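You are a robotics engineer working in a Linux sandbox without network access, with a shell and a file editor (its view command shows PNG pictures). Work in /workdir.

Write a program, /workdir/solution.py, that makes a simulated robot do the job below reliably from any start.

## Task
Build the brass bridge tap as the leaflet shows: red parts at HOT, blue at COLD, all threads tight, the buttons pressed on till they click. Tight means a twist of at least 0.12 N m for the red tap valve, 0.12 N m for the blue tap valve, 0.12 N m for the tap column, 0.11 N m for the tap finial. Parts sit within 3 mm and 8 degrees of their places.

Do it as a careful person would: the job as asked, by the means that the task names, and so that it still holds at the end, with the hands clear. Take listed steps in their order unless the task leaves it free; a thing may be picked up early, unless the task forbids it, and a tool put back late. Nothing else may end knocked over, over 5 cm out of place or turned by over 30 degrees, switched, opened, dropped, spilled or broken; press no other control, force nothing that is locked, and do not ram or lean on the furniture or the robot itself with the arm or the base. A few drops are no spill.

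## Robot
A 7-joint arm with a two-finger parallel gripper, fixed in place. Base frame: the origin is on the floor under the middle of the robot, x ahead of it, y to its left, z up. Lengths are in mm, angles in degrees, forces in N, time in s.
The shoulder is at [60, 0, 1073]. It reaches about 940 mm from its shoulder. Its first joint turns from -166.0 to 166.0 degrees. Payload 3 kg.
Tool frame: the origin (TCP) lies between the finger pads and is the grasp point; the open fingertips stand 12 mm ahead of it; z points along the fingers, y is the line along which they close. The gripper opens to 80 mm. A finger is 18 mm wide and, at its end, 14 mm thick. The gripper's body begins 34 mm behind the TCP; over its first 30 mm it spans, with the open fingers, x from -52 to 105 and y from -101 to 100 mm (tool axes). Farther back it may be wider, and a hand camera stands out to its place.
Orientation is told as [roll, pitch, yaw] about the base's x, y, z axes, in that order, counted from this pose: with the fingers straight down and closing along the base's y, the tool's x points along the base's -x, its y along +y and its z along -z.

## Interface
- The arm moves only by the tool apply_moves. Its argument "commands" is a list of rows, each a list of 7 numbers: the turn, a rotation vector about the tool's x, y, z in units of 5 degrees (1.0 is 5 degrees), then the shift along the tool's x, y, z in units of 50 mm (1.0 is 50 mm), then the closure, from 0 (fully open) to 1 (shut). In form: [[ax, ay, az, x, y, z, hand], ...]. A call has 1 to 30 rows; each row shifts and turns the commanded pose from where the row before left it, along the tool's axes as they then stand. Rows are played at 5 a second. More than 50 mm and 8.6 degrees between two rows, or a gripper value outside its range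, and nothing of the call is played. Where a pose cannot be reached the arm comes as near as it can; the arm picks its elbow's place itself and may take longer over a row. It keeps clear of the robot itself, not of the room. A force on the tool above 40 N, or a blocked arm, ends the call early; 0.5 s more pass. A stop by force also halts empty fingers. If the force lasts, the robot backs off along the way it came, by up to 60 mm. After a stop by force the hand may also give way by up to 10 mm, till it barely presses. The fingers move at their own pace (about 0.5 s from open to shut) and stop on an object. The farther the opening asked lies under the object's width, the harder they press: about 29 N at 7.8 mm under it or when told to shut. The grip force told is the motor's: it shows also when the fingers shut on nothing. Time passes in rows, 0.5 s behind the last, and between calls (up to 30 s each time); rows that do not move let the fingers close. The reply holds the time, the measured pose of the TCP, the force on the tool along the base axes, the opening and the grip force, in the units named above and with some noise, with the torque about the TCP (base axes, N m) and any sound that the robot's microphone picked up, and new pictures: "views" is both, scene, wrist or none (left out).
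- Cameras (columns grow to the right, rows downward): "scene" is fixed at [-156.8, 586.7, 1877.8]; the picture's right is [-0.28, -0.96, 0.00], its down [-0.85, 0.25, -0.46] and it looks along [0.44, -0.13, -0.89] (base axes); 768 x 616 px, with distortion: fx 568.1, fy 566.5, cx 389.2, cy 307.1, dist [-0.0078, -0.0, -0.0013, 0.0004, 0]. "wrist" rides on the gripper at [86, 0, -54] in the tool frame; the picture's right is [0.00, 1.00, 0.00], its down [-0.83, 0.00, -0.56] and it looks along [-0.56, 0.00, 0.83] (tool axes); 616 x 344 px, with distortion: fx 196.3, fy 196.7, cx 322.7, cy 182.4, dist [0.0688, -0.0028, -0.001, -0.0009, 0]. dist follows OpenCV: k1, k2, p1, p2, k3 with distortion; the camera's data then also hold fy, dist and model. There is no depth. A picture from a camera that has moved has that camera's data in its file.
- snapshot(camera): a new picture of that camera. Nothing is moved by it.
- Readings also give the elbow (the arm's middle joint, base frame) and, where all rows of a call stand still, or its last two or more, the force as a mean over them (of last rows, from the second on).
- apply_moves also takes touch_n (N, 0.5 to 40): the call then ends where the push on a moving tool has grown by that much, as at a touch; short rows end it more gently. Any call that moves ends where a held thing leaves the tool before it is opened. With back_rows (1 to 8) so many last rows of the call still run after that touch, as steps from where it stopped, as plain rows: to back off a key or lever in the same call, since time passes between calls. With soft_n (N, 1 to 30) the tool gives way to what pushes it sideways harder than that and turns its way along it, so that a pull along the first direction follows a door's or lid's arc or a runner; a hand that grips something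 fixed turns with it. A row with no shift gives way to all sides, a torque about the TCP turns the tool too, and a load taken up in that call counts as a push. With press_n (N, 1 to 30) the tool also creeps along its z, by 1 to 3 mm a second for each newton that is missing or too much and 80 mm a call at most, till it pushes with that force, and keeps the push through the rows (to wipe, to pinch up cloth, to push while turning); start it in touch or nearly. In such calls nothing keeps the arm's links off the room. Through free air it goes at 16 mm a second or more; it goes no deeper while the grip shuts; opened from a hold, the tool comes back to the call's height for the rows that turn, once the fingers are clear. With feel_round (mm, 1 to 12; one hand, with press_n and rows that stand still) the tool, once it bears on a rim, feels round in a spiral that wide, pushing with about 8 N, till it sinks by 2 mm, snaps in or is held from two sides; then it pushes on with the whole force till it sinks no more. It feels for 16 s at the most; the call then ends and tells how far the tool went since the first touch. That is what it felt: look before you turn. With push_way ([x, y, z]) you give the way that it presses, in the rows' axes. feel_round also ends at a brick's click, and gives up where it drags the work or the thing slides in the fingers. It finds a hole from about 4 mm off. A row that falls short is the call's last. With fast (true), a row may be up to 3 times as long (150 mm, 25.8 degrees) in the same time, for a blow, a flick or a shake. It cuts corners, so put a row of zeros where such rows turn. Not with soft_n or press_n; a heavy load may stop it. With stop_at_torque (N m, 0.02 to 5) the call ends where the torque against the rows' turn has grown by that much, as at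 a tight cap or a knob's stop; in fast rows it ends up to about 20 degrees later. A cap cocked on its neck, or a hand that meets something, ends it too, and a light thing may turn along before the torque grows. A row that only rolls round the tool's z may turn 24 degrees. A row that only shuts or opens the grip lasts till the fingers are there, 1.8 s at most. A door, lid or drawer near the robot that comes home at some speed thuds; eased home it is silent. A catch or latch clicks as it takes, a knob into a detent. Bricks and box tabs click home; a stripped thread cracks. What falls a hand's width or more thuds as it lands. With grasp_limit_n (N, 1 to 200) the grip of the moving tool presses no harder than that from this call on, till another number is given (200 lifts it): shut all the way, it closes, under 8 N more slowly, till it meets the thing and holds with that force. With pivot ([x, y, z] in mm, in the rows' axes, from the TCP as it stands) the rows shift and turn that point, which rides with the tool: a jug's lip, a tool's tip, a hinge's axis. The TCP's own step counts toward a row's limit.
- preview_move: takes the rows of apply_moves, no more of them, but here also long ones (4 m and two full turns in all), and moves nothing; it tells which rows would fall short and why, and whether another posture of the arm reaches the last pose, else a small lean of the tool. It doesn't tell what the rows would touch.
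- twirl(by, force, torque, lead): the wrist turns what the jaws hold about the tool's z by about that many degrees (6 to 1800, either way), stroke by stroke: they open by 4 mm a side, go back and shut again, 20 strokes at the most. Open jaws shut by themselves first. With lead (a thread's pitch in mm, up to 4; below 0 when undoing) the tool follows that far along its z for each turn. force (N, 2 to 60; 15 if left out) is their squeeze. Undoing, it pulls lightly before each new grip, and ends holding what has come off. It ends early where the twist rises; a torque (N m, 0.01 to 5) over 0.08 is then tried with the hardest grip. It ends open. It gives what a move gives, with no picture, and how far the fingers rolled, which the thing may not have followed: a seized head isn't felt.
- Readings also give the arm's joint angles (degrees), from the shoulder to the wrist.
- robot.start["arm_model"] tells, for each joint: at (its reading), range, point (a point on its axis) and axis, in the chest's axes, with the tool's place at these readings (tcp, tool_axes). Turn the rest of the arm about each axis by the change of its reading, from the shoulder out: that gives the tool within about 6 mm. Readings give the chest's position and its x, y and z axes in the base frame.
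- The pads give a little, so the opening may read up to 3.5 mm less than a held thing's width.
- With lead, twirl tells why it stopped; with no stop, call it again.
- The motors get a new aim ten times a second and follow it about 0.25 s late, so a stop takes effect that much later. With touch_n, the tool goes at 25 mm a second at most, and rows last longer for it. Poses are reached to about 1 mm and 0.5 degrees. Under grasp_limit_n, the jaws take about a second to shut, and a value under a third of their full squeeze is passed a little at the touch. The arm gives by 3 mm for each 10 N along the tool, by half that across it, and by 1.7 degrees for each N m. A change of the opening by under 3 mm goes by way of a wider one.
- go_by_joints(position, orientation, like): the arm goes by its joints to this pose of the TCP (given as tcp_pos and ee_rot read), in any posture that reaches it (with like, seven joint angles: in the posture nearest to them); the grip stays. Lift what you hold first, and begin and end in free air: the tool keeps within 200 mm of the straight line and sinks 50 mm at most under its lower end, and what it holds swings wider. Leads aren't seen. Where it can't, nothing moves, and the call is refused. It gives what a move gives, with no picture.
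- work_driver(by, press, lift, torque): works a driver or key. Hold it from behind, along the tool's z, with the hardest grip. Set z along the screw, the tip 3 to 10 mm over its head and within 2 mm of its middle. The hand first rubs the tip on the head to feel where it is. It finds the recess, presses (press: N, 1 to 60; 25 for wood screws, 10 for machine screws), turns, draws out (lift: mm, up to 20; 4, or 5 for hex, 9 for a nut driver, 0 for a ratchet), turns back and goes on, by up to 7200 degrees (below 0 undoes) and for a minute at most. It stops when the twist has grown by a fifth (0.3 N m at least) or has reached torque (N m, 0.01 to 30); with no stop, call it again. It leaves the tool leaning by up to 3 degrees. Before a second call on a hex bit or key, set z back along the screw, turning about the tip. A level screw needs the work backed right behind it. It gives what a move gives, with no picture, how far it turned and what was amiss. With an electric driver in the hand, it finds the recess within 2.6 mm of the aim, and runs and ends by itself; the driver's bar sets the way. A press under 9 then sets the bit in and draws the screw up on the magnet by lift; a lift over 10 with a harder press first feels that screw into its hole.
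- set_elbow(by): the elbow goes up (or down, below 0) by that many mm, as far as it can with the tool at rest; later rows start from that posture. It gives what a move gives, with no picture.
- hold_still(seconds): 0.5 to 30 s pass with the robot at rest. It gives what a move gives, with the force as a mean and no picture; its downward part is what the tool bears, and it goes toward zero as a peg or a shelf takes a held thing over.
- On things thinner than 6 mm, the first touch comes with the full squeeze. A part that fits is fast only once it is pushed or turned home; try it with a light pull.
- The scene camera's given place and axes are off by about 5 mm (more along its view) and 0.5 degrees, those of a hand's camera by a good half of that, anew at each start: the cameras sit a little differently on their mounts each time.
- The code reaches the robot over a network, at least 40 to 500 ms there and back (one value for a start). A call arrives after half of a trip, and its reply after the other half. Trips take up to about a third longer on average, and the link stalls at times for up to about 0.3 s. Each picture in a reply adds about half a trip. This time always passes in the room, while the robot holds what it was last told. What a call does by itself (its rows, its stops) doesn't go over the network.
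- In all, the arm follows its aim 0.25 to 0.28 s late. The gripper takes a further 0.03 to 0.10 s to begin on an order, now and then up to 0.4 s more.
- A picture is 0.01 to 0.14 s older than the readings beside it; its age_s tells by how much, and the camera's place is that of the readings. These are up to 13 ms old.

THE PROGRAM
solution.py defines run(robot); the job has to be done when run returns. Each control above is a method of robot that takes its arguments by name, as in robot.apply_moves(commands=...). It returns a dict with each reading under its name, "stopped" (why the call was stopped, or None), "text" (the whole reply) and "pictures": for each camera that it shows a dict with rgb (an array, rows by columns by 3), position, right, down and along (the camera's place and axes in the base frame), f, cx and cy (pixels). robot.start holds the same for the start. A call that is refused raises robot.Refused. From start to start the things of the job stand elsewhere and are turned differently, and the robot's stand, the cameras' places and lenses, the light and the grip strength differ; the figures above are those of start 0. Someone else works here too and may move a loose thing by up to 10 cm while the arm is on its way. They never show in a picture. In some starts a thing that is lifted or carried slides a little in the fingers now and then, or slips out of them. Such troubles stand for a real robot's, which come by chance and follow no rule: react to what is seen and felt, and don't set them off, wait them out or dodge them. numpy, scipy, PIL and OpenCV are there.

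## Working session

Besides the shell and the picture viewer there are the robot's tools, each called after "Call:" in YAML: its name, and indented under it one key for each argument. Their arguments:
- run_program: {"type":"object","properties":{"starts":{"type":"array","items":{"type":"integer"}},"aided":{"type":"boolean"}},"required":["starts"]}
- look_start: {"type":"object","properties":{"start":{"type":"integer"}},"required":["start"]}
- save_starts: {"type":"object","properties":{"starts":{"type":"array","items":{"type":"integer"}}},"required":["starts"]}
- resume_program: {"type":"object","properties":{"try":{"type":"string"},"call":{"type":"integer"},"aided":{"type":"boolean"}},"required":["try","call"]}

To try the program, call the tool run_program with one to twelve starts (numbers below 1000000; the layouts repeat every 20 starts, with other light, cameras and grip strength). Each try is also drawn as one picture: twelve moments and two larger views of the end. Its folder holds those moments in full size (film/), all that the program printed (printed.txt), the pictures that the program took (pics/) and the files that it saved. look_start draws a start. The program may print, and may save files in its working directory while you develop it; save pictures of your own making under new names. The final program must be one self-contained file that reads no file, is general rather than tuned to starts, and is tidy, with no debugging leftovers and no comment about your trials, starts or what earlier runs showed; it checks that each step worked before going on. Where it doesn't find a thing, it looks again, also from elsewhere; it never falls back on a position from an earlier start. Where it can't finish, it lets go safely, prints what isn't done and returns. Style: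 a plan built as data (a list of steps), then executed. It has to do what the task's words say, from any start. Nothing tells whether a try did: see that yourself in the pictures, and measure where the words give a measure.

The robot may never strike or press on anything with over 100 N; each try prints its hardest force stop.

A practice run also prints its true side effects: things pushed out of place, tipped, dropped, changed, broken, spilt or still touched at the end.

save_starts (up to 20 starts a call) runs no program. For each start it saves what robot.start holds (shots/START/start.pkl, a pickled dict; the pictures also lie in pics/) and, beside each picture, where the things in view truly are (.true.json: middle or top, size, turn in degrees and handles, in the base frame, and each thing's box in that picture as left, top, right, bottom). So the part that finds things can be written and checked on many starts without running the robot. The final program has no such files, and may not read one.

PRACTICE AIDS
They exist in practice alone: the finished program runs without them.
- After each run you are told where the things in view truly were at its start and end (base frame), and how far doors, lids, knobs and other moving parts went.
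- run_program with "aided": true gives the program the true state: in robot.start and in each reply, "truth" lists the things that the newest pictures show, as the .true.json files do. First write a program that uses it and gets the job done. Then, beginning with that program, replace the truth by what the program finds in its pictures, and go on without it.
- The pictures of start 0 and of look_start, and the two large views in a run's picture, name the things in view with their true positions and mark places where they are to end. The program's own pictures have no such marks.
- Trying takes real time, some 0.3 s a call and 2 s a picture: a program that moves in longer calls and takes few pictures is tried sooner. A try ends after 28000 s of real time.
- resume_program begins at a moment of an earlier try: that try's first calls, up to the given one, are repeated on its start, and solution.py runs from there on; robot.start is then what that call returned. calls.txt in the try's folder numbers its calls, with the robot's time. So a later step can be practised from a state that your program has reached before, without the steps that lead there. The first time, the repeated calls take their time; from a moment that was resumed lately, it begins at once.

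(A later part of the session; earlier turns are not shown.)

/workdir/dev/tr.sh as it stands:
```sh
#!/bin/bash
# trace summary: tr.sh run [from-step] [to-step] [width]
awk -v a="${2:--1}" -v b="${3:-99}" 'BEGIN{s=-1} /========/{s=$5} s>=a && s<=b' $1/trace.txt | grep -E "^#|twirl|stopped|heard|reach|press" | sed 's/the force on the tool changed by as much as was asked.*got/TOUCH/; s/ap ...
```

```bash
cd /workdir && cat src/d_vision.py src/e_fit.py | cut -c1-160
```

```text
# ---------------------------------------------------------------- pictures

def finger_pieces(opening):
    """Convex point sets that enclose the two fingers, in the tool's frame."""
    gap = opening / 2
    tip = [(x, gap + y, z) for x in (-10, 10) for y in (-0.5, 15) for z in (-9, 13)]
    link = [(x, gap + y, z) for x in (-12, 12)
            for y, z in ((2, -8), (17, -8), (2, -22), (29, -30), (2, -48), (29, -48))]
    return [np.array(piece) * (1, side, 1) for piece in (tip, link) for side in (-1, 1)]


@dataclass
class Camera:
    """The correction of a camera's given place, and the table wood's colour as it sees it."""
    mount: Pose = field(default_factory=Pose)
    wood: np.ndarray = None


class View:
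    """A picture with its camera, and per pixel the evidence for and against each material."""

    def __init__(self, picture, camera, tool=None, opening=None):
        self.rgb = np.ascontiguousarray(picture["rgb"])
        self.size = vec(self.rgb.shape[1], self.rgb.shape[0])
        self.matrix = np.array([[picture["f"], 0, picture["cx"]],
                                [0, picture.get("fy", picture["f"]), picture["cy"]], [0, 0, 1]])
        self.distortion = np.array(picture.get("dist", np.zeros(5)), float)
        axes = np.column_stack([picture["right"], picture["down"], picture["along"]])
        self.given = Pose(picture["position"], Rotation.from_matrix(axes).as_matrix())
        self.camera, self.tool, self.opening = camera, tool, opening

    @property
    def pose(self):
        return self.given @ self.camera.mount

    @property
    def eye(self):
        return self.given.to_world(self.camera.mount.p)

    def project(self, points):
        """Pixels in the picture as taken; points behind the camera land outside it."""
        local = self.pose.to_local(points)
        x, y = np.moveaxis(np.clip(local[..., :2] / np.maximum(local[..., 2:], 1e-3), -2.2, 2.2), -1, 0)
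        k1, k2, p1, p2, k3 = self.distortion
        r2 = x * x + y * y
        gain = 1 + r2 * (k1 + r2 * (k2 + r2 * k3))
        bent = np.stack([x * gain + 2 * p1 * x * y + p2 * (r2 + 2 * x * x),
                         y * gain + 2 * p2 * x * y + p1 * (r2 + 2 * y * y)], axis=-1)
        return np.where(local[..., 2:] > 1, bent * np.diag(self.matrix)[:2] + self.matrix[:2, 2], -1e3)

    def project_flat(self, points):
        """Pixels in the undistorted maps."""
        lens = (self.pose.R @ self.matrix.T).astype(np.float32)
        rays = (points - self.eye.astype(np.float32)) @ lens
        return rays[..., :2] / np.maximum(rays[..., 2:], np.float32(1))

    def cells(self, points):
        """Flat indices into the maps; all that is out of view lands on their empty border."""
        pixels = self.project_flat(points) + np.float32(0.5)
        height, width = self.rgb.shape[:2]
        return (np.clip(pixels[..., 1], 0, height - 1).astype(np.int32) * width
                + np.clip(pixels[..., 0], 0, width - 1).astype(np.int32))

    def undistort(self, image):
        return cv2.undistort(image, self.matrix, self.distortion)

    def colours(self):
        """Per pixel the logarithms of brightness, of red to green and of green to blue."""
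        logs = np.log(cv2.GaussianBlur(self.undistort(self.rgb.astype(np.float32)), (0, 0), 0.6) + 4)
        return np.dstack([logs.mean(2), logs[..., 0] - logs[..., 1], logs[..., 1] - logs[..., 2]])

    def silhouette(self, pieces, pose, margin=0.0):
        """Mask of convex pieces at a pose, widened by a margin in mm."""
        mask = np.zeros(self.rgb.shape[:2], np.uint8)
        seen_from = self.pose.inverse() @ pose
        for piece in pieces:
            local = seen_from.to_world(piece)
            local = local[local[:, 2] > 8]
            if len(local):
                pixels = np.clip(local @ self.matrix[:2].T / local[:, 2:], -4000, 4000)
                outline = cv2.convexHull(np.round(pixels).astype(np.int32))
                cv2.fillConvexPoly(mask, outline, 1)
                rim = round(margin * self.matrix[0, 0] / local[:, 2].mean())
                if rim:
                    cv2.polylines(mask, [outline], True, 1, 2 * rim)
        return mask > 0

    @cached_property
    def open(self):
        """Where the maps show the room rather than the fingers or nothing."""
        shown = self.undistort(np.full(self.rgb.shape[:2], 255, np.uint8)) == 255
        shown[[0, -1]] = shown[:, [0, -1]] = False
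        if self.tool is not None:
            shown &= ~self.silhouette(finger_pieces(self.opening), self.tool)
        return shown

    @cached_property
    def evidence(self):
        """One map a material, from -100 to 100, judged against the wood round each pixel."""
        colours = self.colours()
        offset = colours - (wood_colour([self]) if self.camera.wood is None else self.camera.wood)
        offset = offset.astype(np.float32)
        coarse = offset[::4, ::4]
        woody = self.open[::4, ::4] * (np.abs(coarse) < (0.75, 0.07, 0.1)).all(2).astype(np.float32)
        local = (cv2.GaussianBlur(coarse * woody[..., None], (0, 0), 9)
                 / (cv2.GaussianBlur(woody, (0, 0), 9)[..., None] + 0.03))
        light, red, yellow = cv2.split(offset - cv2.resize(local, offset.shape[1::-1]))
        redness = ramp(red - 0.5 * np.maximum(yellow, 0), 0.27, 0.08)
        blueness = ramp(-yellow, 0.43, 0.08)
        grey = np.minimum.reduce([ramp(-yellow, 0.11, 0.06), ramp(-red, 0.04, 0.05), -blueness])
        golden = ramp(yellow + 0.1 * np.clip(light, -0.8, 0.4), 0.075, 0.055)
        gleam = np.minimum(ramp(light, 0.2, 0.1), 0)
        maps = np.empty((8, *light.shape), np.float32)
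        maps[BRASS] = np.minimum(np.maximum(golden, np.minimum(gleam, ramp(yellow, -0.2, 0.05))), -redness)
        glare = (self.undistort(self.rgb)[..., :2] > (245, 228)).all(2)
        maps[BRASS][glare] = np.maximum(maps[BRASS][glare], 0.5)
        maps[WHITE] = np.minimum(grey, ramp(light, -0.5, 0.2))
        maps[BLACK] = np.minimum(np.maximum(grey, ramp(-light, 1.1, 0.3) * (red < 0.05)), ramp(-light, 0.3, 0.2))
        too_dark = np.minimum(ramp(-light, 0.7, 0.15), 0)
        maps[RED], maps[BLUE] = np.maximum(redness, too_dark), np.maximum(blueness, too_dark)
        maps[WALNUT] = np.minimum.reduce([ramp(-light, 0.38, 0.15), ramp(red - 0.4 * yellow, 0.085, 0.04),
                                          -golden])
        maps[SHADED_BRASS] = np.maximum(maps[BRASS], maps[WALNUT])
        maps[WOOD] = np.minimum.reduce([ramp(light, -0.7, 0.2), -grey, -golden, -maps[WALNUT], -redness,
                                        -blueness])
        return (maps * np.where(maps > 0, 100, 60) * self.open).astype(np.int8)

    def explain(self, thing, margin=2.0):
        """Wipes a known thing from the evidence, so that it counts neither for nor against others."""
        covered = self.silhouette(thing.shape.pieces, thing.pose, margin)
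        self.evidence[:, covered] = 0
        self.open[covered] = False

    def forget(self):
        """Undoes every explain."""
        self.__dict__.pop("evidence", None)
        self.__dict__.pop("open", None)

    def shows(self, points):
        return self.open.ravel()[self.cells(points)]


def wood_colour(views):
    """The commonest colour among the bright, yellowish pixels."""
    pixels = np.vstack([view.colours()[::3, ::3][view.open[::3, ::3]] for view in views])
    pixels = pixels[pixels[:, 2] > np.percentile(pixels[:, 2], 55)]
    return np.median(pixels[pixels[:, 0] > np.percentile(pixels[:, 0], 35)], axis=0)


class Grid:
    """A square of level cells round a point; rows run along y and columns along x."""

    def __init__(self, middle, reach, cell):
        self.cell = cell
        self.count = int(2 * reach / cell) + 1
        self.origin = np.asarray(middle[:2], float) - reach

    def place(self, row, column):
        return self.origin + np.stack([column, row], axis=-1) * self.cell

    def index(self, points):
        cells = np.clip((points[..., :2] - self.origin) / self.cell + 0.5, 0, self.count - 1).astype(np.int32)
        return cells[..., 1], cells[..., 0]

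    def mosaic(self, views, z, maps, fewest=1.0):
        """The views' mean of some maps over the level z, and how many views show each cell."""
        total, seen = 0, 0
        for view in views:
            frame = np.column_stack([vec(self.cell, 0, 0), vec(0, self.cell, 0), vec(*self.origin, z) - view.eye])
            homography = view.matrix @ view.pose.R.T @ frame
            layers = [cv2.warpPerspective(layer.astype(np.float32), homography, (self.count, self.count),
                                          flags=cv2.INTER_LINEAR | cv2.WARP_INVERSE_MAP)
                      for layer in (view.open, *maps(view))]
            steps = np.arange(self.count, dtype=np.float32)
            ahead = homography[2, 0] * steps + homography[2, 1] * steps[:, None] + homography[2, 2] > 1
            shown = ahead & (layers[0] > 0.99)
            total, seen = total + np.array(layers[1:]) * shown, seen + shown.astype(np.float32)
        return total / np.maximum(seen, fewest), seen
# ---------------------------------------------------------------- fitting shapes to pictures

SLIDE = np.eye(6)[:, :2]
SLIDE_AND_SPIN = np.eye(6)[:, [0, 1, 5]]
RISE = np.eye(6)[:, [2]]
RISE_AND_SPIN = np.eye(6)[:, [2, 5]]
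UPRIGHT = np.eye(6)[:, [0, 1, 2, 5]]
FREE = np.eye(6)


@dataclass
class Edges:
    """Contour points of a thing in a view, and how many pixels off the picture's edges lie."""
    points: np.ndarray
    normals: np.ndarray
    scale: np.ndarray
    offset: np.ndarray
    strength: np.ndarray
    share_in_view: float

    @property
    def matching(self):
        return self.strength * np.exp(-self.offset ** 2)


def contrast_of(slope):
    """The strength of a change of colour, in which hue counts for more than brightness."""
    grey = slope.mean(-1, keepdims=True)
    return np.sqrt(grey[..., 0] ** 2 + 6 * ((slope - grey) ** 2).sum(-1))


def edge_shares(thing, view, poses):
    """For many poses near a thing's own, the share of its contours that would lie on edges."""
    points, normals, _, _ = thing.shape.contours(thing.pose.to_local(view.eye), 600)
    seen = view.shows(thing.pose.to_world(points))
    points, normals = points[seen], normals[seen]
    across = unit(view.project_flat(thing.pose.to_world(points + normals))
                  - view.project_flat(thing.pose.to_world(points)))
    picture = np.sqrt(cv2.GaussianBlur(view.undistort(view.rgb.astype(np.float32)), (0, 0), 1.0))
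    cells = view.cells(np.array([pose.to_world(points) for pose in poses], np.float32))
    slope = sum(cv2.Sobel(picture, cv2.CV_32F, *order).reshape(-1, 3)[cells] / 8 * across[:, [axis]]
                for axis, order in enumerate(((1, 0), (0, 1))))
    return np.minimum(contrast_of(slope) / 0.35, 1).sum(1) / max(len(points), 1)


def measure_edges(thing, view, reach, others=()):
    shape, pose = thing.shape, thing.pose
    points, normals, materials, outline = shape.contours(pose.to_local(view.eye),
                                                         int(np.clip(shape.radius * 9, 200, 700)))
    points, normals = pose.to_world(points), normals @ pose.R.T
    pixels = view.project(points)
    keep = view.shows(points) & np.all((pixels > reach + 3) & (pixels < view.size - reach - 4), axis=1)
    for other in others:
        if other is not thing:
            keep[keep] = ~other.hides(points[keep] + normals[keep] * 0.5, view.eye)
    if not keep.any():
        return None
    points, normals, pixels = points[keep], normals[keep], pixels[keep]
    outward = view.project(points + normals) - pixels
    across, scale = unit(outward)[:, None], np.linalg.norm(outward, axis=1)
    steps = np.arange(-reach - 1, reach + 1.01, 0.5)
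    line = pixels[:, None] + steps[:, None] * across
    profile = sum(np.sqrt(cv2.remap(view.rgb, (line + side * across[..., ::-1] * (1, -1)).astype(np.float32),
                                    None, cv2.INTER_LINEAR), dtype=np.float32) for side in (-1, 0, 1)) / 3
    contrast = contrast_of(profile[:, 2:] - profile[:, :-2])
    steps = steps[1:-1]
    inner, outer = (view.evidence.ravel()[
        view.cells(points[:, None] + normals[:, None] * ((steps + side) / scale[:, None])[..., None])
        + materials[keep, None] * view.open.size].astype(float) for side in (-2, 2))
    fitting = np.exp(outline[keep, None] * (inner - outer) / 160)
    best = np.clip((contrast * fitting * np.exp(-0.5 * (steps / reach) ** 2)).argmax(1), 1, len(steps) - 2)
    before, peak, after = (contrast[np.arange(len(best)), best + k] for k in (-1, 0, 1))
    offset = steps[best] + 0.5 * np.clip(0.5 * (before - after) / np.minimum(before - 2 * peak + after, -1e-6), -1, 1)
    strength = np.clip(peak / 0.8, 0, 1) ** 2 * (peak >= before) * (peak >= after)
    return Edges(points, normals, scale, offset, strength, keep.mean())


def fit_edges(things, views, freedoms, reaches=(3, 2, 2, 1.5, 1.5), others=(), camera=None):
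    """Moves the things as one, in the ways given, till their contours lie on the pictures' edges.

    With a camera, its mount is corrected along with them. Tells the share of contours that match.
    """
    count = freedoms.shape[1]
    match = 0.0
    for reach in reaches:
        centre = things[0].centre
        rows, offsets, strengths = [], [], []
        for thing, view in itertools.product(things, views):
            edges = measure_edges(thing, view, reach, [*things, *others])
            if edges is None:
                continue
            levers = np.radians(np.cross(edges.points - centre, edges.normals))
            row = np.hstack([edges.normals, levers]) @ freedoms
            if camera is not None:
                levers = np.radians(np.cross(edges.points - view.eye, edges.normals))
                row = np.hstack([row, -edges.normals @ view.pose.R, -levers @ view.pose.R])
            rows.append(row * edges.scale[:, None])
            offsets.append(edges.offset)
            strengths.append(edges.strength)
        if not rows:
            return 0.0
        rows, offsets, strengths = np.vstack(rows), np.concatenate(offsets), np.concatenate(strengths)
        match = np.mean(strengths * np.exp(-offsets ** 2))
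        weighted = rows.T * strengths / (1 + (3 * offsets / reach) ** 2)
        step = np.linalg.solve(weighted @ rows + 0.05 * np.eye(rows.shape[1]), weighted @ offsets)
        motion = freedoms @ step[:count]
        for thing in things:
            thing.pose = thing.pose.turned(turns(motion[3:]), centre).moved(motion[:3])
        if camera is not None:
            camera.mount = camera.mount @ Pose(step[-6:-3], turns(step[-3:]))
    return match


class Witnesses:
    """The views that show a place best, for scoring what may stand there."""

    def __init__(self, views, place, most=5, spread=9.0):
        ring = place + spread * vec((0, 0, 0), (1, 0, 0), (-1, 0, 0), (0, 1, 0), (0, -1, 0))
        weights = np.array([view.shows(ring).mean() / np.linalg.norm(view.eye - place) for view in views])
        order = [i for i in np.argsort(-weights)[:most] if weights[i] > 0]
        self.views = [views[i] for i in order]
        self.weights = weights[order] / max(weights[order].sum(), 1e-9)
        self.place = place

    def areas(self, shape, positions, rotations):
        """For each pose, the area in mm2 that agrees less that which does not, and all in view."""
        points, materials, shown = shape.patches
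        rotations = np.asarray(rotations, np.float32)
        placed = points @ rotations.transpose(0, 2, 1) + np.asarray(positions, np.float32)[:, None]
        net, whole = np.zeros(len(placed)), np.zeros(len(placed))
        for view, weight in zip(self.views, self.weights):
            area = shown[np.argmax((view.eye - self.place) @ rotations @ SIGHT_LINES.T, axis=1)]
            cells = view.cells(placed)
            net += weight / 100 * dot(area, view.evidence.ravel()[cells + materials * view.open.size])
            whole += weight * dot(area, view.open.ravel()[cells])
        return net, whole

    def area(self, thing):
        return self.areas(thing.shape, [thing.pose.p], [thing.pose.R])[0][0]

    def weight(self, thing):
        """A thing's area, discounted by the share of it that does not agree."""
        net, whole = self.areas(thing.shape, [thing.pose.p], [thing.pose.R])
        return max(net[0], 0) ** 2 / max(whole[0], 40.0)

    def agreement(self, thing, others=()):
        """From -1 to 1, how well a thing has the colours that it should where others do not hide it."""
        points, materials, shown = thing.shape.patches
        points = thing.pose.to_world(points)
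        net, whole = 0.0, 0.0
        for view, weight in zip(self.views, self.weights):
            area = weight * shown[np.argmax((view.eye - self.place) @ thing.pose.R @ SIGHT_LINES.T)]
            for other in others:
                area[other.hides(points + 1.5 * unit(view.eye - points), view.eye)] = 0
            cells = view.cells(points)
            net += area @ view.evidence.ravel()[cells + materials * view.open.size] / 100
            whole += area @ view.open.ravel()[cells]
        return net / max(whole, 40.0)

    def clarity(self, thing, others):
        """The share of a thing's contours that show as edges, mainly in the second best view."""
        edges = [measure_edges(thing, view, 1.5, others) for view in self.views]
        shares = sorted([0, 0] + [found.matching.mean() * found.share_in_view for found in edges if found])
        return (shares[-1] + 2 * shares[-2]) / 3

    def on_wood(self):
        """The share of a ring round the place that shows wood or brass, as the table does."""
        ring = self.place + np.insert(circle(24) * 25, 2, 0, axis=1)
        return sum(weight * np.mean(view.evidence[[WOOD, WALNUT, BRASS]].reshape(3, -1)[:, view.cells(ring)].max(0) > 0)
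                   for view, weight in zip(self.views, self.weights))

    def climb(self, shape, pose, floor, spread=1.0, rounds=7, freedoms=FREE):
        """Improves a pose by trying ever closer ones round it; gives its score and the pose."""
        sizes = np.where(freedoms[3:].any(0), min(14, 260 / shape.radius), 3.5) * spread
        noise = np.random.default_rng(0).standard_normal((rounds, 24, len(sizes))) * sizes @ freedoms.T
        centre, R = pose.to_world(shape.centre), pose.R
        for number, draws in enumerate(noise):
            steps = np.vstack([np.zeros(6), draws, -draws]) * 0.78 ** number
            rotations = turns(steps[:, 3:]) @ R
            positions = centre + steps[:, :3] - rotations @ shape.centre
            sunk = floor - positions[:, 2] - (rotations[:, 2] @ shape.patches[0].T).min(1)
            scores = self.areas(shape, positions, rotations)[0] - 15 * np.maximum(sunk - 1, 0)
            step = steps[np.argsort(-scores)[:6]].mean(0)
            centre, R = centre + step[:3], turns(step[3:]) @ R
        pose = Pose(centre - R @ shape.centre, R)
        return self.areas(shape, [pose.p], [R])[0][0], pose

    def rate(self, kind, options, others=(), by_colour=True):
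        """Fits each (pose, freedoms) to the edges; gives the things and their merits."""
        things = [Thing(kind, pose) for pose, _ in options]
        matches = np.array([fit_edges([thing], self.views, freedoms, (2.5, 2, 1.5, 1.5), others)
                            for thing, (_, freedoms) in zip(things, options)])
        areas = np.array([self.area(thing) for thing in things])
        return things, by_colour * areas / max(areas.max(), 100) + 1.5 * matches


def attitudes(kind):
    """Rotations that cover the ways in which a part can stand, lean or lie."""
    if kind is SPOUT:
        tips = [turn(vec(0, 1, 0), 7)] + [turn(vec(1, 0, 0), roll) for roll in (-100, -75, 75, 100)]
        return np.array([rot_z(yaw) @ tip for tip in tips for yaw in range(0, 360, 8)])
    if kind.shape.radius > 30 and not kind.flips:
        tilts, step = (0, 88, 102), 10
    else:
        tilts, step = ((0, 30, 55, 90) if kind.flips else (0, 35, 70, 100, 130, 180)), 30
    spins = range(0, 90, 18) if kind is HANDLE else (0,)
    return np.array([turn(level(way), tilt) @ rot_z(spin) for tilt in tilts for spin in spins
                     for way in (range(0, 360, step) if tilt % 180 else (0,))])


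def guesses(kind, witnesses, floor, count):
    """The best few clearly different poses of a part at the witnesses' place, with their scores."""
    rotations = attitudes(kind)
    positions = witnesses.place - rotations[:, :, 2] * kind.anchor
    clearance = positions[:, 2] + (rotations[:, 2] @ kind.shape.patches[0].T).min(1) - floor
    options = [positions + UP * (support - clearance)[:, None] for support in (0, 12, 22)]
    positions, rotations = np.vstack(options), np.tile(rotations, (3, 1, 1))
    scores = witnesses.areas(kind.shape, positions, rotations)[0]
    chosen = []
    for i in np.argsort(-scores):
        pose = Pose(positions[i], rotations[i])
        differ = (pose.angle_to if kind is SPOUT else lambda other: angle_between(pose.axis, other.axis))
        if all(differ(other) > 50 for _, other in chosen):
            chosen.append((scores[i], pose))
            if len(chosen) == count:
                break
    return chosen


def find_on_post(kind, poses, views, others, spin_matters):
    """Fits a part from the first and the likeliest of some poses on a post; gives a score and its pose."""
    witnesses = Witnesses(views, poses[0].at(kind.anchor), spread=15)
    if not witnesses.views:
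        return 0.0, None
    scores = witnesses.areas(kind.shape, [pose.p for pose in poses], [pose.R for pose in poses])[0]
    freedoms = RISE_AND_SPIN if spin_matters else RISE
    options = [(poses[i], freedoms) for i in [0, *np.argsort(-scores)[:7]]]
    options.append((witnesses.climb(kind.shape, options[1][0], -np.inf)[1], FREE))
    things, merits = witnesses.rate(kind, options, others)
    merits[0] += 0.05
    merits[-1] -= 0.25 if len(views) > 1 and things[-1].pose.tilt > 8 else np.inf
    best = things[merits.argmax()]
    match = fit_edges([best], views, freedoms, (1.5,), others)
    return match + witnesses.agreement(best, others), best.pose


def shows_in_bore(place, views, body):
    """Whether something that is not brass lies at a place down in one of the body's bores."""
    disc = place + np.insert(np.vstack([circle(16) * radius for radius in (2.5, 5.5, 7.5)]), 2, 0, axis=1)
    brass = []
    for view in views:
        seen = view.shows(disc) & ~body.hides(disc, view.eye)
        brass.extend(view.evidence[BRASS].ravel()[view.cells(disc[seen])])
    return len(brass) > 8 and np.mean(brass) < 25


def match_pattern(grid, layers, patterns, reach, yaws):
    """Best level placement of a pattern: one function of its own x and y for each layer."""
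    steps = np.arange(-round(reach / grid.cell), round(reach / grid.cell) + 1) * grid.cell
    east, north = np.meshgrid(steps, steps)
    best = (-np.inf, None, None)
    for yaw in yaws:
        c, s = level(yaw)[:2]
        kernels = [pattern(c * east + s * north, c * north - s * east).astype(np.float32) for pattern in patterns]
        scores = sum(cv2.filter2D(layer, -1, kernel, borderType=cv2.BORDER_CONSTANT)
                     for layer, kernel in zip(layers, kernels)) / sum(np.abs(k).sum() for k in kernels)
        cell = np.unravel_index(scores.argmax(), scores.shape)
        if scores[cell] > best[0]:
            best = (scores[cell], grid.place(*cell), yaw)
    return best


def outside(x, y, length, width):
    """How far points lie outside a rectangle; negative inside."""
    return np.maximum(np.abs(x) - length / 2, np.abs(y) - width / 2)


def spot_body(views, grid, floor):
    """A dark plate ringed by pale wood; the score and the pose, save for a half turn."""
    layers, _ = grid.mosaic(views, floor + BASE_SIZE[2], lambda view: view.evidence[[WALNUT]] / 100)
    plate = lambda x, y: (outside(x, y, *BASE_SIZE[:2]) < 0) - 1.0 * (np.abs(outside(x, y, *BASE_SIZE[:2]) - 22) < 14)
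    walnut = np.where(layers[0] == 0, 0.15, (layers[0] + 0.6) / 1.6).astype(np.float32)
    score, place, yaw = match_pattern(grid, [walnut], [plate], 190, range(0, 180, 5))
    return score, Pose((*place, floor), rot_z(yaw))


def face_labels(pose, views):
    """The body's pose or its half turn, whichever has the red and the blue label in their places."""
    patch = np.array(list(itertools.product(range(-24, 25, 4), range(-8, 9, 4), [0])))

    def labels(candidate):
        return sum(np.maximum(view.evidence[colour].ravel()[view.cells(candidate.to_world(patch + place))], 0).sum()
                   for colour, place in LABEL_PLACES.items() for view in views)
    return max(pose, pose @ Pose(R=rot_z(180)), key=labels)


def spot_leaflet(views, grid, floor, robot_place):
    """Its lower edge is a strip of paper with wood in front of it and beside it."""
    layers, _ = grid.mosaic(views, floor + 3, lambda view: view.evidence[[WHITE, WOOD]] / 100)
    paper = lambda x, y: 1.5 * (outside(x, y - 15, LEAFLET_WIDTH, 30) < 0)
    wood = lambda x, y: (1.0 * (outside(x, y + 12, LEAFLET_WIDTH, 24) < 0)
                         + 4.0 * (outside(np.abs(x) - LEAFLET_WIDTH / 2 - 22, y, 40, 16) < 0) - paper(x, y))
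    away = round(heading(vec(*grid.place(grid.count / 2, grid.count / 2), 0) - robot_place)) - 90
    score, place, yaw = match_pattern(grid, layers, [paper, wood], 260, range(away - 60, away + 61, 3))
    return score, Pose((*place, floor), rot_z(yaw))


def spot_board(views, grid, floor, size):
    """A board's top is lighter than the shadow along its foot."""
    def rims(view):
        light = view.colours()[..., 0]
        return [np.clip(light - cv2.GaussianBlur(light, (0, 0), 4), -0.1, 0.05) * 10]
    layers, _ = grid.mosaic(views, floor + size[2] - 2, rims)
    band = lambda x, y: (1.0 * (np.abs(outside(x, y, *size[:2]) + 5) < 3)
                         - (np.abs(outside(x, y, *size[:2]) - 2) < 3))
    score, place, yaw = match_pattern(grid, layers, [band], np.hypot(*size[:2]) / 2 + 8, np.arange(0, 180, 2.5))
    return score, Pose((*place, floor), rot_z(yaw))


def spot_colours(views, place, reach, floor):
    """(strength, colour, witnesses) for each small patch on the table on whose colour the views agree."""
    colours, heights = [BRASS, WHITE, BLACK, RED, BLUE], (6, 14, 24, 34, 46)
    grid = Grid(place, reach + 10, 3.0)
    volume = np.array([grid.mosaic(views, floor + height, lambda view: np.maximum(view.evidence[colours], 0) / 100,
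                                   fewest=2.0)[0] for height in heights])
    fine, coarse = (ndimage.gaussian_filter(volume, (0, 0, mm / grid.cell, mm / grid.cell)) for mm in (4, 24))
    volume = fine - coarse * np.where(np.equal(colours, BRASS), 0, 2.0)[:, None, None]
    seeds = []
    for colour, layers in zip(colours, volume.swapaxes(0, 1)):
        best = layers.max(0)
        peaks = (best == ndimage.maximum_filter(best, int(22 / grid.cell))) & (best > 0.17)
        for row, column in np.argwhere(peaks):
            witnesses = Witnesses(views, vec(*grid.place(row, column), floor + heights[layers[:, row, column].argmax()]))
            if np.linalg.norm((witnesses.place - place)[:2]) < reach and witnesses.on_wood() > 0.5:
                seeds.append((best[row, column], colour, witnesses))
    return seeds
```

```bash
cd /workdir && cp -r src src_016 && bash dev/tr.sh runs/016_start55 14 14 260 | grep -v "track_tap True" | head -80
```

```text
# > carry_out ======== 14 finial at the middle post t=1101.0 cpu=214
# < inspect finial c=[580.2,183.8,933.6] tilt=0 m=0.52 err=[0.2,-0.2,0.6] truetilt=0 cpu=1.8
# > pick finial cost=0.7 open=39.4 lean=0
# < pick held p=[-0.2,0.,15.2] tilt=[0.,0.,0.] w=25.2
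# < measure_held held p=[-0.2,0.,15.3] tilt=[0.,0.,0.]
427 n=6 touch=5 t=1132.5 p=[374.5,474.2,1128.3] F=[0.3,0.4,-0.3] T=[-0.01,0.02,-0.04] w=25.2 g=24.5 stopped in row 5: TOUCH
# < lower True foot=208.9
428 twirl by=1800 force=16 torqu=0.2 lead=1.0 t=1194.6 p=[374.9,473.7,1124.3] F=[-0.3,-0.3,0.2] T=[-0.05,0.03,-0.01] w=39.7 g=0.2  fingers rolled: 1040.0 strokes: 7
429 twirl by=1800 force=16 torqu=0.2 lead=1.0 t=1254.5 p=[374.7,474.0,1122.1] F=[-0.4,-0.4,-0.6] T=[0.01,-0.01,0.0] w=38.9 g=0.1  fingers rolled: 900.0 strokes: 6
430 twirl by=1800 force=16 torqu=0.2 lead=1.0 t=1326.9 p=[374.5,474.5,1120.4] F=[0.1,-0.2,0.8] T=[0.01,0.03,0.0] w=38.9 g=0.2  fingers rolled: 779.0 strokes: 7
431 twirl by=1800 force=16 torqu=0.2 lead=1.0 t=1392.6 p=[374.5,474.1,1120.1] F=[0.2,0.5,-0.2] T=[0.03,0.0,-0.03] w=39.1 g=0.1  fingers rolled: 660.0 strokes: 9
432 twirl by=1800 force=16 torqu=0.2 lead=1.0 t=1456.4 p=[374.2,474.3,1120.0] F=[0.3,-1.0,-0.3] T=[-0.02,0.02,-0.02] w=39.6 g=0.1  fingers rolled: 720.0 strokes: 7
433 twirl by=1800 force=16 torqu=0.2 lead=1.0 t=1530.3 p=[374.3,473.5,1119.8] F=[-0.6,0.4,-0.2] T=[-0.01,-0.02,-0.01] w=40.0 g=0.0  fingers rolled: 676.0 strokes: 8
# PRINT finial at the middle post: it does not get tight
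# < gauge finial at the middle post dz=1.8 yaw=0.0 tilt=0 views=2
# > retake finial at the middle post
# < lower False foot=201.8
445 twirl by=1800 force=16 torqu=0.2 lead=1.0 t=1613.0 p=[374.8,473.9,1122.0] F=[0.1,0.6,0.8] T=[0.02,-0.02,0.0] w=39.0 g=0.1  fingers rolled: 830.0 strokes: 8
446 twirl by=1800 force=16 torqu=0.2 lead=1.0 t=1675.6 p=[375.1,474.8,1121.2] F=[0.5,-1.0,0.0] T=[0.01,0.0,0.02] w=39.5 g=0.1  fingers rolled: 720.0 strokes: 7
447 twirl by=1800 force=16 torqu=0.2 lead=1.0 t=1747.5 p=[374.7,473.5,1122.1] F=[-0.3,1.0,0.5] T=[0.05,-0.03,-0.02] w=39.5 g=0.1  fingers rolled: 650.0 strokes: 8
448 twirl by=1800 force=16 torqu=0.2 lead=1.0 t=1813.0 p=[374.6,474.0,1122.1] F=[-0.1,-0.6,-0.3] T=[0.04,0.02,0.02] w=38.9 g=0.0  fingers rolled: 600.0 strokes: 8
449 twirl by=1800 force=16 torqu=0.2 lead=1.0 t=1884.0 p=[374.5,474.1,1121.9] F=[-0.2,-0.7,-0.3] T=[0.0,0.01,0.01] w=39.0 g=0.1  fingers rolled: 1030.0 strokes: 7
450 twirl by=1800 force=16 torqu=0.2 lead=1.0 t=1952.7 p=[373.9,474.6,1122.0] F=[-0.7,0.3,1.0] T=[0.02,-0.01,-0.01] w=39.0 g=0.0  fingers rolled: 900.0 strokes: 6
# PRINT finial at the middle post: it does not get tight
# < gauge finial at the middle post dz=1.4 yaw=0.0 tilt=0 views=2
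# > retake finial at the middle post
# < lower False foot=201.2
463 twirl by=1800 force=16 torqu=0.2 lead=1.0 t=2032.1 p=[374.3,473.8,1120.8] F=[0.1,-0.7,-0.5] T=[0.0,-0.01,-0.03] w=39.1 g=0.1  fingers rolled: 660.0 strokes: 6
464 twirl by=1800 force=16 torqu=0.2 lead=1.0 t=2098.7 p=[374.0,474.2,1120.5] F=[0.0,0.5,-0.2] T=[-0.01,-0.02,0.0] w=39.6 g=0.0  fingers rolled: 850.0 strokes: 8
465 twirl by=1800 force=16 torqu=0.2 lead=1.0 t=2166.5 p=[373.8,474.6,1118.9] F=[0.2,0.0,-0.1] T=[0.03,-0.03,-0.02] w=39.6 g=0.0  fingers rolled: 900.0 strokes: 6
466 twirl by=1800 force=16 torqu=0.2 lead=1.0 t=2234.6 p=[374.1,474.3,1117.7] F=[0.3,-0.2,0.5] T=[-0.01,0.01,0.03] w=40.4 g=0.1  fingers rolled: 900.0 strokes: 6
467 twirl by=1800 force=16 torqu=0.2 lead=1.0 t=2296.7 p=[373.8,473.9,1117.6] F=[-0.2,-0.1,-0.5] T=[-0.02,0.02,-0.02] w=39.5 g=0.0  fingers rolled: 680.0 strokes: 6 stopped: the twist at the wrist rose to the torque asked for
# < gauge finial at the middle post dz=1.1 yaw=0.0 tilt=0 views=1
# < gauge handle at HOT dz=-0.2 yaw=2.3 tilt=0 views=2 cpu=1.0
# < gauge handle at COLD dz=-1.3 yaw=0.2 tilt=0 views=2 cpu=1.0
# < gauge red button at HOT dz=0.1 yaw=0.0 tilt=14 views=2
# < gauge blue button at COLD dz=0.1 yaw=0.0 tilt=0 views=2
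# < gauge spout at the middle post dz=0.1 yaw=-17.7 tilt=0 views=2 cpu=1.1
# < gauge finial at the middle post dz=1.0 yaw=0.0 tilt=0 views=2
```

```bash
cd /workdir && cat dev/logrobot.py; grep -h "twirl" runs/016_start{46,52,44,65,51}/trace.txt | grep "lead=1.0" | cut -c1-260; ls runs/016_start55; grep -n "twirl" runs/016_start55/calls.txt | tail -5
```

```text
import pickle, time, numpy as np
STD=('time','tcp_pos','ee_rot','force:','ft_torque','gripper_width','finger_force','joint angles','elbow','chest','joints allow','truth','stops so far')
class Logged:
    """Practice only: writes every call to trace.txt and keeps the pictures."""
    def __init__(s,robot,keep=True):
        s.robot=robot; s.start=robot.start; s.Refused=robot.Refused; s.f=open('trace.txt','w',buffering=1); s.n=0; s.last=robot.start; s.truth={}
        s.pics=open('pics.pkl','wb') if keep else None; s.tag=''; s.t0=time.time(); s.seen=robot.start.get('truth')
    def say(s,*a): print('#',*a,file=s.f)
    def __getattr__(s,name):
        def call(**kw):
            r=getattr(s.robot,name)(**kw); s.n+=1
            if r.get('truth'): s.seen=r['truth']
            opts={k:(v if k!='commands' else len(v)) for k,v in kw.items()}
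            if 'tcp_pos' in r:
                s.last=r; extra=[l for l in r['text'].split('\n') if not l.startswith(STD)]
                print(s.n,name[:6],*(f'{k[:5]}={v}' for k,v in opts.items()),f"t={r['time']} p={r['tcp_pos']} r={r['ee_rot']} F={r['force']} T={r['ft_torque']} w={r['gripper_width']} g={r['finger_force']}".replace(', ',','),*extra,file=s.f)
            else: print(s.n,name,opts,r['text'][:200] if name!='snapshot' else '',file=s.f)
            if s.pics and r.get('pictures'):
                pickle.dump(dict(n=s.n,tag=s.tag,pictures=r['pictures'],truth=r.get('truth'),reading={k:v for k,v in s.last.items() if k not in('pictures','truth')}),s.pics); s.pics.flush()
            return r
        return call
def read_pics(path):
    out=[]
    with open(path+'/pics.pkl','rb') as f:
        while True:
            try: out.append(pickle.load(f))
            except EOFError: return out
def which(robot):
    for i in range(20):
        s=pickle.load(open(f'/workdir/shots/{i}/start.pkl','rb'))
        if np.linalg.norm(np.array(s['tcp_pos'])-robot.start['tcp_pos'])<3: return i
460 twirl by=1800 force=16 torqu=0.2 lead=1.0 t=1185.2 p=[414.2,583.7,1123.9] r=[0.2,0.3,-44.1] F=[-0.9,-0.3,0.3] T=[0.0,0.03,0.01] w=38.7 g=0.0 mean force: [0.09, 0.06, -0.12] fingers rolled: 1030.0 strokes: 7
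461 twirl by=1800 force=16 torqu=0.2 lead=1.0 t=1245.3 p=[413.9,583.6,1121.1] r=[0.9,0.2,-34.7] F=[-0.9,-0.7,0.8] T=[0.0,0.02,0.0] w=38.7 g=0.1 mean force: [0.04, -0.02, -0.11] fingers rolled: 890.0 strokes: 6
462 twirl by=1800 force=16 torqu=0.2 lead=1.0 t=1298.6 p=[413.7,583.9,1120.0] r=[-0.5,-0.6,118.5] F=[-0.3,-0.3,0.5] T=[0.02,0.01,0.03] w=39.3 g=0.2 mean force: [-0.04, 0.05, -0.12] fingers rolled: 363.0 strokes: 6 stopped: the twist at the wrist rose to the to
463 twirl by=1800 force=16 torqu=0.2 lead=1.0 t=1244.9 p=[298.5,536.3,1124.4] r=[-0.4,-1.1,-26.9] F=[-0.3,-0.4,-0.3] T=[0.01,0.02,0.04] w=40.0 g=0.1 mean force: [-0.15, 0.33, 0.14] fingers rolled: 1020.0 strokes: 7
464 twirl by=1800 force=16 torqu=0.2 lead=1.0 t=1304.9 p=[298.6,536.5,1121.0] r=[-1.3,-1.2,-27.3] F=[-0.9,1.0,0.1] T=[0.0,-0.02,0.02] w=40.0 g=0.0 mean force: [0.05, -0.02, -0.23] fingers rolled: 900.0 strokes: 6
465 twirl by=1800 force=16 torqu=0.2 lead=1.0 t=1371.2 p=[297.3,536.9,1120.2] r=[-0.9,-1.0,-27.1] F=[-1.1,0.6,-0.1] T=[0.01,0.01,-0.01] w=39.4 g=0.1 mean force: [-0.15, 0.01, 0.01] fingers rolled: 900.0 strokes: 6
466 twirl by=1800 force=16 torqu=0.2 lead=1.0 t=1420.8 p=[299.0,536.6,1120.5] r=[-0.3,1.4,66.8] F=[-0.2,-0.2,-0.1] T=[-0.01,0.02,-0.02] w=39.5 g=0.0 mean force: [0.08, -0.03, -0.1] fingers rolled: 445.0 strokes: 5 stopped: the twist at the wrist rose to the to
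439 twirl by=1800 force=16 torqu=0.2 lead=1.0 t=1148.2 p=[359.8,534.0,1123.7] r=[-0.9,0.3,-33.4] F=[-0.4,0.9,0.6] T=[0.02,0.01,-0.01] w=40.2 g=0.0 mean force: [-0.02, -0.16, -0.41] fingers rolled: 1030.0 strokes: 7
440 twirl by=1800 force=16 torqu=0.2 lead=1.0 t=1208.5 p=[358.8,534.5,1121.1] r=[-0.4,0.4,-34.1] F=[-0.3,-0.8,0.0] T=[0.02,0.03,0.01] w=39.6 g=0.0 mean force: [0.05, -0.01, 0.1] fingers rolled: 900.0 strokes: 6
441 twirl by=1800 force=16 torqu=0.2 lead=1.0 t=1281.8 p=[358.7,534.3,1120.5] r=[0.4,0.2,69.7] F=[0.5,-0.6,0.6] T=[0.0,0.01,-0.01] w=39.0 g=0.0 mean force: [-0.15, 0.02, 0.11] fingers rolled: 855.0 strokes: 7
442 twirl by=1800 force=16 torqu=0.2 lead=1.0 t=1344.9 p=[357.2,535.3,1120.2] r=[0.1,0.1,-29.9] F=[0.3,-0.5,-0.8] T=[0.02,0.03,0.02] w=39.5 g=0.2 mean force: [-0.3, 0.25, 0.03] fingers rolled: 820.0 strokes: 7
443 twirl by=1800 force=16 torqu=0.2 lead=1.0 t=1393.4 p=[358.7,533.8,1119.5] r=[0.0,-0.4,64.0] F=[0.5,-0.6,-0.6] T=[0.04,0.02,0.0] w=39.7 g=0.1 mean force: [0.11, -0.04, 0.05] fingers rolled: 445.0 strokes: 5 stopped: the twist at the wrist rose to the torque
465 twirl by=1800 force=16 torqu=0.2 lead=1.0 t=1309.4 p=[583.6,183.8,1124.1] r=[0.5,-0.4,-80.1] F=[0.1,-0.6,-0.5] T=[-0.01,0.01,0.03] w=38.7 g=0.1 mean force: [0.01, 0.09, -0.14] fingers rolled: 1030.0 strokes: 7
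466 twirl by=1800 force=16 torqu=0.2 lead=1.0 t=1371.3 p=[583.3,184.4,1120.9] r=[-0.2,-1.0,-71.1] F=[0.2,-0.5,-0.8] T=[0.01,-0.03,0.04] w=38.7 g=0.0 mean force: [0.13, -0.03, 0.13] fingers rolled: 890.0 strokes: 6
467 twirl by=1800 force=16 torqu=0.2 lead=1.0 t=1427.8 p=[583.6,185.0,1121.4] r=[-0.2,0.8,85.7] F=[0.1,0.1,0.6] T=[0.01,-0.01,0.0] w=39.1 g=0.1 mean force: [0.0, 0.23, 0.0] fingers rolled: 294.0 strokes: 7 stopped: the twist at the wrist rose to the torque ask
401 twirl by=1800 force=16 torqu=0.2 lead=1.0 t=1079.7 p=[646.1,-357.1,1123.1] r=[-0.1,0.3,-145.9] F=[0.3,-0.4,0.2] T=[0.01,-0.01,0.01] w=38.9 g=0.1 mean force: [0.0, 0.06, -0.1] fingers rolled: 1050.0 strokes: 7
402 twirl by=1800 force=16 torqu=0.2 lead=1.0 t=1141.4 p=[646.2,-356.8,1119.7] r=[0.5,0.0,-136.0] F=[1.1,0.0,-0.2] T=[0.0,-0.01,0.02] w=38.9 g=0.1 mean force: [0.13, -0.04, -0.02] fingers rolled: 890.0 strokes: 6
403 twirl by=1800 force=16 torqu=0.2 lead=1.0 t=1176.8 p=[646.2,-357.0,1119.5] r=[0.1,-0.6,-13.7] F=[0.1,-1.5,0.5] T=[0.02,-0.01,-0.03] w=38.5 g=0.1 mean force: [0.16, -0.15, 0.12] fingers rolled: 235.0 strokes: 4 stopped: the twist at the wrist rose to the to
bare.pkl
calls.txt
film
film.png
pics
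pics.pkl
printed.txt
reviews.pkl
solution.py
start.pkl
trace.txt
463:463 2032.1 s twirl
464:464 2098.7 s twirl
465:465 2166.5 s twirl
466:466 2234.6 s twirl
467:467 2296.7 s twirl
```

```bash
cd /workdir && awk '/======== 14/,0' runs/016_start55/trace.txt | cut -c1-250 | sed -n '60,140p'
```

```text
# < gauge finial at the middle post dz=1.4 yaw=0.0 tilt=0 views=2 cpu=0.7
# > retake finial at the middle post
456 apply_ comma=4 t=1963.0 p=[374.8,473.3,1150.3] r=[0.1,0.0,-29.6] F=[0.6,0.1,1.2] T=[0.04,-0.02,-0.04] w=40.1 g=0.1
457 apply_ comma=4 touch=4 t=1964.8 p=[375.3,473.1,1128.9] r=[0.2,0.0,-29.6] F=[0.4,-0.2,-0.2] T=[-0.02,-0.02,0.04] w=40.1 g=0.1
458 apply_ comma=4 touch=4 t=1966.3 p=[373.4,472.9,1119.9] r=[-0.3,0.1,-29.9] F=[-0.4,-0.8,-0.4] T=[0.03,0.02,0.0] w=40.1 g=0.1
459 apply_ comma=2 t=1967.5 p=[374.6,473.5,1120.9] r=[-0.2,0.1,-29.9] F=[0.3,-0.5,0.5] T=[0.01,0.03,-0.01] w=40.1 g=0.1
460 apply_ comma=2 t=1968.9 p=[374.6,473.8,1120.7] r=[0.2,0.4,-29.8] F=[0.8,2.8,0.7] T=[0.01,-0.01,0.06] w=24.4 g=24.0 mean force: [0.67, 2.16, 0.26]
461 apply_ comma=1 touch=7 t=1969.8 p=[374.5,473.8,1120.7] r=[0.1,-0.3,-29.7] F=[1.6,3.1,0.7] T=[0.04,-0.01,0.07] w=24.4 g=24.0
462 apply_ comma=1 touch=5 t=1970.8 p=[374.5,473.8,1120.7] r=[0.1,-0.3,-29.6] F=[1.8,3.5,-4.9] T=[0.09,-0.07,0.08] w=24.4 g=24.4
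# < lower False foot=201.2 cpu=0.0
463 twirl by=1800 force=16 torqu=0.2 lead=1.0 t=2032.1 p=[374.3,473.8,1120.8] r=[0.0,0.0,90.9] F=[0.1,-0.7,-0.5] T=[0.0,-0.01,-0.03] w=39.1 g=0.1 mean force: [-0.09, 0.06, -0.26] fingers rolled: 660.0 strokes: 6
464 twirl by=1800 force=16 torqu=0.2 lead=1.0 t=2098.7 p=[374.0,474.2,1120.5] r=[-0.1,0.0,-39.0] F=[0.0,0.5,-0.2] T=[-0.01,-0.02,0.0] w=39.6 g=0.0 mean force: [0.15, -0.14, 0.21] fingers rolled: 850.0 strokes: 8
465 twirl by=1800 force=16 torqu=0.2 lead=1.0 t=2166.5 p=[373.8,474.6,1118.9] r=[0.0,0.3,-38.4] F=[0.2,0.0,-0.1] T=[0.03,-0.03,-0.02] w=39.6 g=0.0 mean force: [0.24, 0.11, 0.08] fingers rolled: 900.0 strokes: 6
466 twirl by=1800 force=16 torqu=0.2 lead=1.0 t=2234.6 p=[374.1,474.3,1117.7] r=[0.0,0.5,-37.8] F=[0.3,-0.2,0.5] T=[-0.01,0.01,0.03] w=40.4 g=0.1 mean force: [-0.22, 0.07, 0.03] fingers rolled: 900.0 strokes: 6
467 twirl by=1800 force=16 torqu=0.2 lead=1.0 t=2296.7 p=[373.8,473.9,1117.6] r=[0.2,0.0,0.8] F=[-0.2,-0.1,-0.5] T=[-0.02,0.02,-0.02] w=39.5 g=0.0 mean force: [0.13, 0.09, 0.09] fingers rolled: 680.0 strokes: 6 stopped: the twist at the wrist rose to
468 apply_ comma=6 t=2298.7 p=[373.8,473.7,1164.3] r=[0.2,0.0,0.8] F=[-0.9,-0.3,0.2] T=[-0.01,0.01,0.0] w=39.5 g=0.1
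469 snapshot {'camera': 'wrist'} 
# < track_tap True p=[374.3,472.8,904.1] yaw=-44.98 cpu=0.2
# < gauge finial at the middle post dz=1.1 yaw=0.0 tilt=0 views=1 cpu=0.2
470 apply_ comma=5 t=2301.5 p=[270.7,437.3,1189.2] r=[17.7,-10.0,-5.3] F=[-0.3,0.5,-0.2] T=[-0.03,-0.02,-0.04] w=79.8 g=0.0
471 snapshot {'camera': 'wrist'} 
472 apply_ comma=11 t=2304.9 p=[437.2,356.2,1210.8] r=[-0.1,-20.0,56.5] F=[-0.4,0.3,-0.3] T=[-0.01,0.01,-0.03] w=79.8 g=0.1
473 snapshot {'camera': 'wrist'} 
# < track_tap True p=[374.9,474.,904.1] yaw=-44.99 cpu=0.5
# < gauge handle at HOT dz=-0.2 yaw=2.3 tilt=0 views=2 cpu=1.0
# < track_tap True p=[374.9,474.,904.1] yaw=-44.98 cpu=0.3
# < gauge handle at COLD dz=-1.3 yaw=0.2 tilt=0 views=2 cpu=1.0
# < track_tap True p=[374.9,474.,904.1] yaw=-44.98 cpu=0.3
# < gauge red button at HOT dz=0.1 yaw=0.0 tilt=14 views=2 cpu=0.5
# < track_tap True p=[374.9,474.,904.1] yaw=-44.98 cpu=0.3
# < gauge blue button at COLD dz=0.1 yaw=0.0 tilt=0 views=2 cpu=0.5
# < track_tap True p=[374.9,474.,904.1] yaw=-45.00 cpu=0.3
# < gauge spout at the middle post dz=0.1 yaw=-17.7 tilt=0 views=2 cpu=1.1
# < track_tap True p=[374.8,474.1,904.1] yaw=-44.97 cpu=0.2
# < gauge finial at the middle post dz=1.0 yaw=0.0 tilt=0 views=2 cpu=0.5
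# > carry_out ======== 8 red button at HOT t=2304.9 cpu=233
474 apply_ comma=7 t=2314.2 p=[323.8,550.4,1157.0] r=[-0.1,-20.0,56.5] F=[-0.4,-0.8,-0.2] T=[-0.01,0.0,0.0] w=79.8 g=0.1
475 apply_ comma=4 touch=6 t=2315.9 p=[325.5,548.6,1138.8] r=[-0.1,-20.0,56.4] F=[-0.2,-0.7,-0.1] T=[0.01,-0.02,0.02] w=79.8 g=0.0
476 snapshot {'camera': 'wrist'} 
477 apply_ comma=7 t=2318.6 p=[306.4,605.4,1105.9] r=[0.0,0.1,34.7] F=[0.7,0.0,0.1] T=[0.01,0.0,0.03] w=79.8 g=0.1
478 snapshot {'camera': 'wrist'} 
# < track_tap True p=[374.5,473.2,904.1] yaw=-44.93 cpu=0.4
# < track_tap True p=[374.4,473.2,904.1] yaw=-44.94 cpu=0.3
# < gauge red button at HOT dz=-0.0 yaw=0.0 tilt=0 views=2 cpu=0.4
# > carry_out ======== 12 spout at the middle post t=2318.6 cpu=234
479 apply_ comma=6 t=2322.4 p=[277.8,518.1,1227.1] r=[-0.2,-0.1,28.1] F=[0.2,0.4,0.3] T=[-0.02,-0.04,0.0] w=79.8 g=0.0
480 snapshot {'camera': 'wrist'} 
481 apply_ comma=7 t=2325.0 p=[374.6,331.2,1227.2] r=[0.1,0.3,27.7] F=[-0.5,-0.3,0.1] T=[0.0,-0.01,0.0] w=79.8 g=0.0
482 snapshot {'camera': 'wrist'} 
# < track_tap True p=[374.7,473.8,904.1] yaw=-44.94 cpu=0.5
# < track_tap True p=[374.7,473.8,904.1] yaw=-44.94 cpu=0.3
# < gauge spout at the middle post dz=0.1 yaw=-18.1 tilt=0 views=2 cpu=1.6
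# > retake spout at the middle post
483 apply_ comma=5 t=2329.7 p=[312.7,442.3,1125.0] r=[0.0,-0.2,27.0] F=[-0.6,-0.4,0.6] T=[0.0,-0.04,-0.03] w=28.9 g=0.1
484 apply_ comma=4 touch=4 t=2331.4 p=[312.9,442.0,1105.1] r=[0.1,-0.2,27.1] F=[-0.3,-0.5,0.1] T=[0.01,0.02,0.05] w=28.9 g=0.1
485 apply_ comma=4 touch=4 t=2333.0 p=[312.0,442.3,1095.3] r=[0.0,0.5,27.1] F=[-1.0,0.1,-0.4] T=[-0.01,-0.03,-0.01] w=28.9 g=0.1
486 apply_ comma=2 t=2334.2 p=[311.8,442.1,1095.4] r=[0.1,-0.2,27.1] F=[-0.3,0.6,-0.5] T=[0.0,0.01,0.0] w=28.9 g=0.0
487 apply_ comma=2 t=2335.6 p=[311.9,442.1,1095.2] r=[0.1,-0.2,26.7] F=[0.7,0.4,0.0] T=[0.02,0.01,-0.04] w=15.4 g=23.6 mean force: [0.11, -0.12, -0.14]
488 apply_ comma=9 touch=7 t=2338.1 p=[325.1,424.1,1095.4] r=[0.1,0.0,45.3] F=[-3.1,0.5,0.4] T=[-0.01,-0.04,0.1] w=15.4 g=24.1
489 apply_ comma=3 touch=5 t=2339.6 p=[325.1,423.9,1095.3] r=[0.0,-0.1,45.3] F=[-0.3,0.2,0.9] T=[-0.01,0.03,0.02] w=15.4 g=23.8 stopped in row 3: the force on the tool changed by as much as was asked; the commanded pose now lies on the row's line, as
# < lower True foot=153.9 cpu=0.0
490 apply_ comma=2 t=2340.9 p=[325.1,423.9,1095.3] r=[0.0,-0.1,45.2] F=[-0.9,-0.5,-0.5] T=[-0.01,-0.06,-0.02] w=24.4 g=0.0 mean force: [0.06, -0.09, 0.27]
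491 apply_ comma=7 t=2343.1 p=[325.4,424.6,1164.6] r=[0.0,-0.1,45.2] F=[-0.1,-0.1,0.0] T=[-0.01,-0.01,0.01] w=24.4 g=0.1
492 snapshot {'camera': 'wrist'} 
# < track_tap True p=[374.9,473.6,904.1] yaw=-44.82 cpu=0.3
# < gauge spout at the middle post dz=1.9 yaw=-0.3 tilt=0 views=1 cpu=0.9
493 apply_ comma=6 t=2347.2 p=[243.1,485.9,1208.5] r=[-0.1,-19.7,56.1] F=[-0.1,-0.3,-0.5] T=[0.04,-0.01,0.01] w=80.3 g=0.1
494 snapshot {'camera': 'wrist'} 
495 apply_ comma=8 t=2350.0 p=[437.7,357.0,1209.3] r=[0.1,-20.1,56.5] F=[0.4,0.2,0.4] T=[-0.03,0.02,-0.04] w=80.3 g=0.0
496 snapshot {'camera': 'wrist'} 
# < track_tap True p=[375.1,474.5,904.1] yaw=-44.97 cpu=0.3
# < gauge handle at HOT dz=-0.5 yaw=1.9 tilt=0 views=2 cpu=0.8
# < track_tap True p=[375.1,474.5,904.1] yaw=-45.00 cpu=0.2
# < gauge handle at COLD dz=-4.2 yaw=-1.7 tilt=21 views=2 cpu=0.9
# < track_tap True p=[375.1,474.4,904.1] yaw=-45.00 cpu=0.3
# < gauge red button at HOT dz=0.3 yaw=0.0 tilt=15 views=2 cpu=0.4
# < track_tap True p=[375.2,474.4,904.1] yaw=-44.99 cpu=0.3
# < gauge blue button at COLD dz=0.0 yaw=0.0 tilt=0 views=2 cpu=0.5
# < track_tap True p=[375.2,474.4,904.1] yaw=-45.01 cpu=0.3
# < gauge spout at the middle post dz=-0.1 yaw=-0.2 tilt=0 views=2 cpu=1.6
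# < track_tap True p=[375.1,474.4,904.1] yaw=-45.01 cpu=0.3
```

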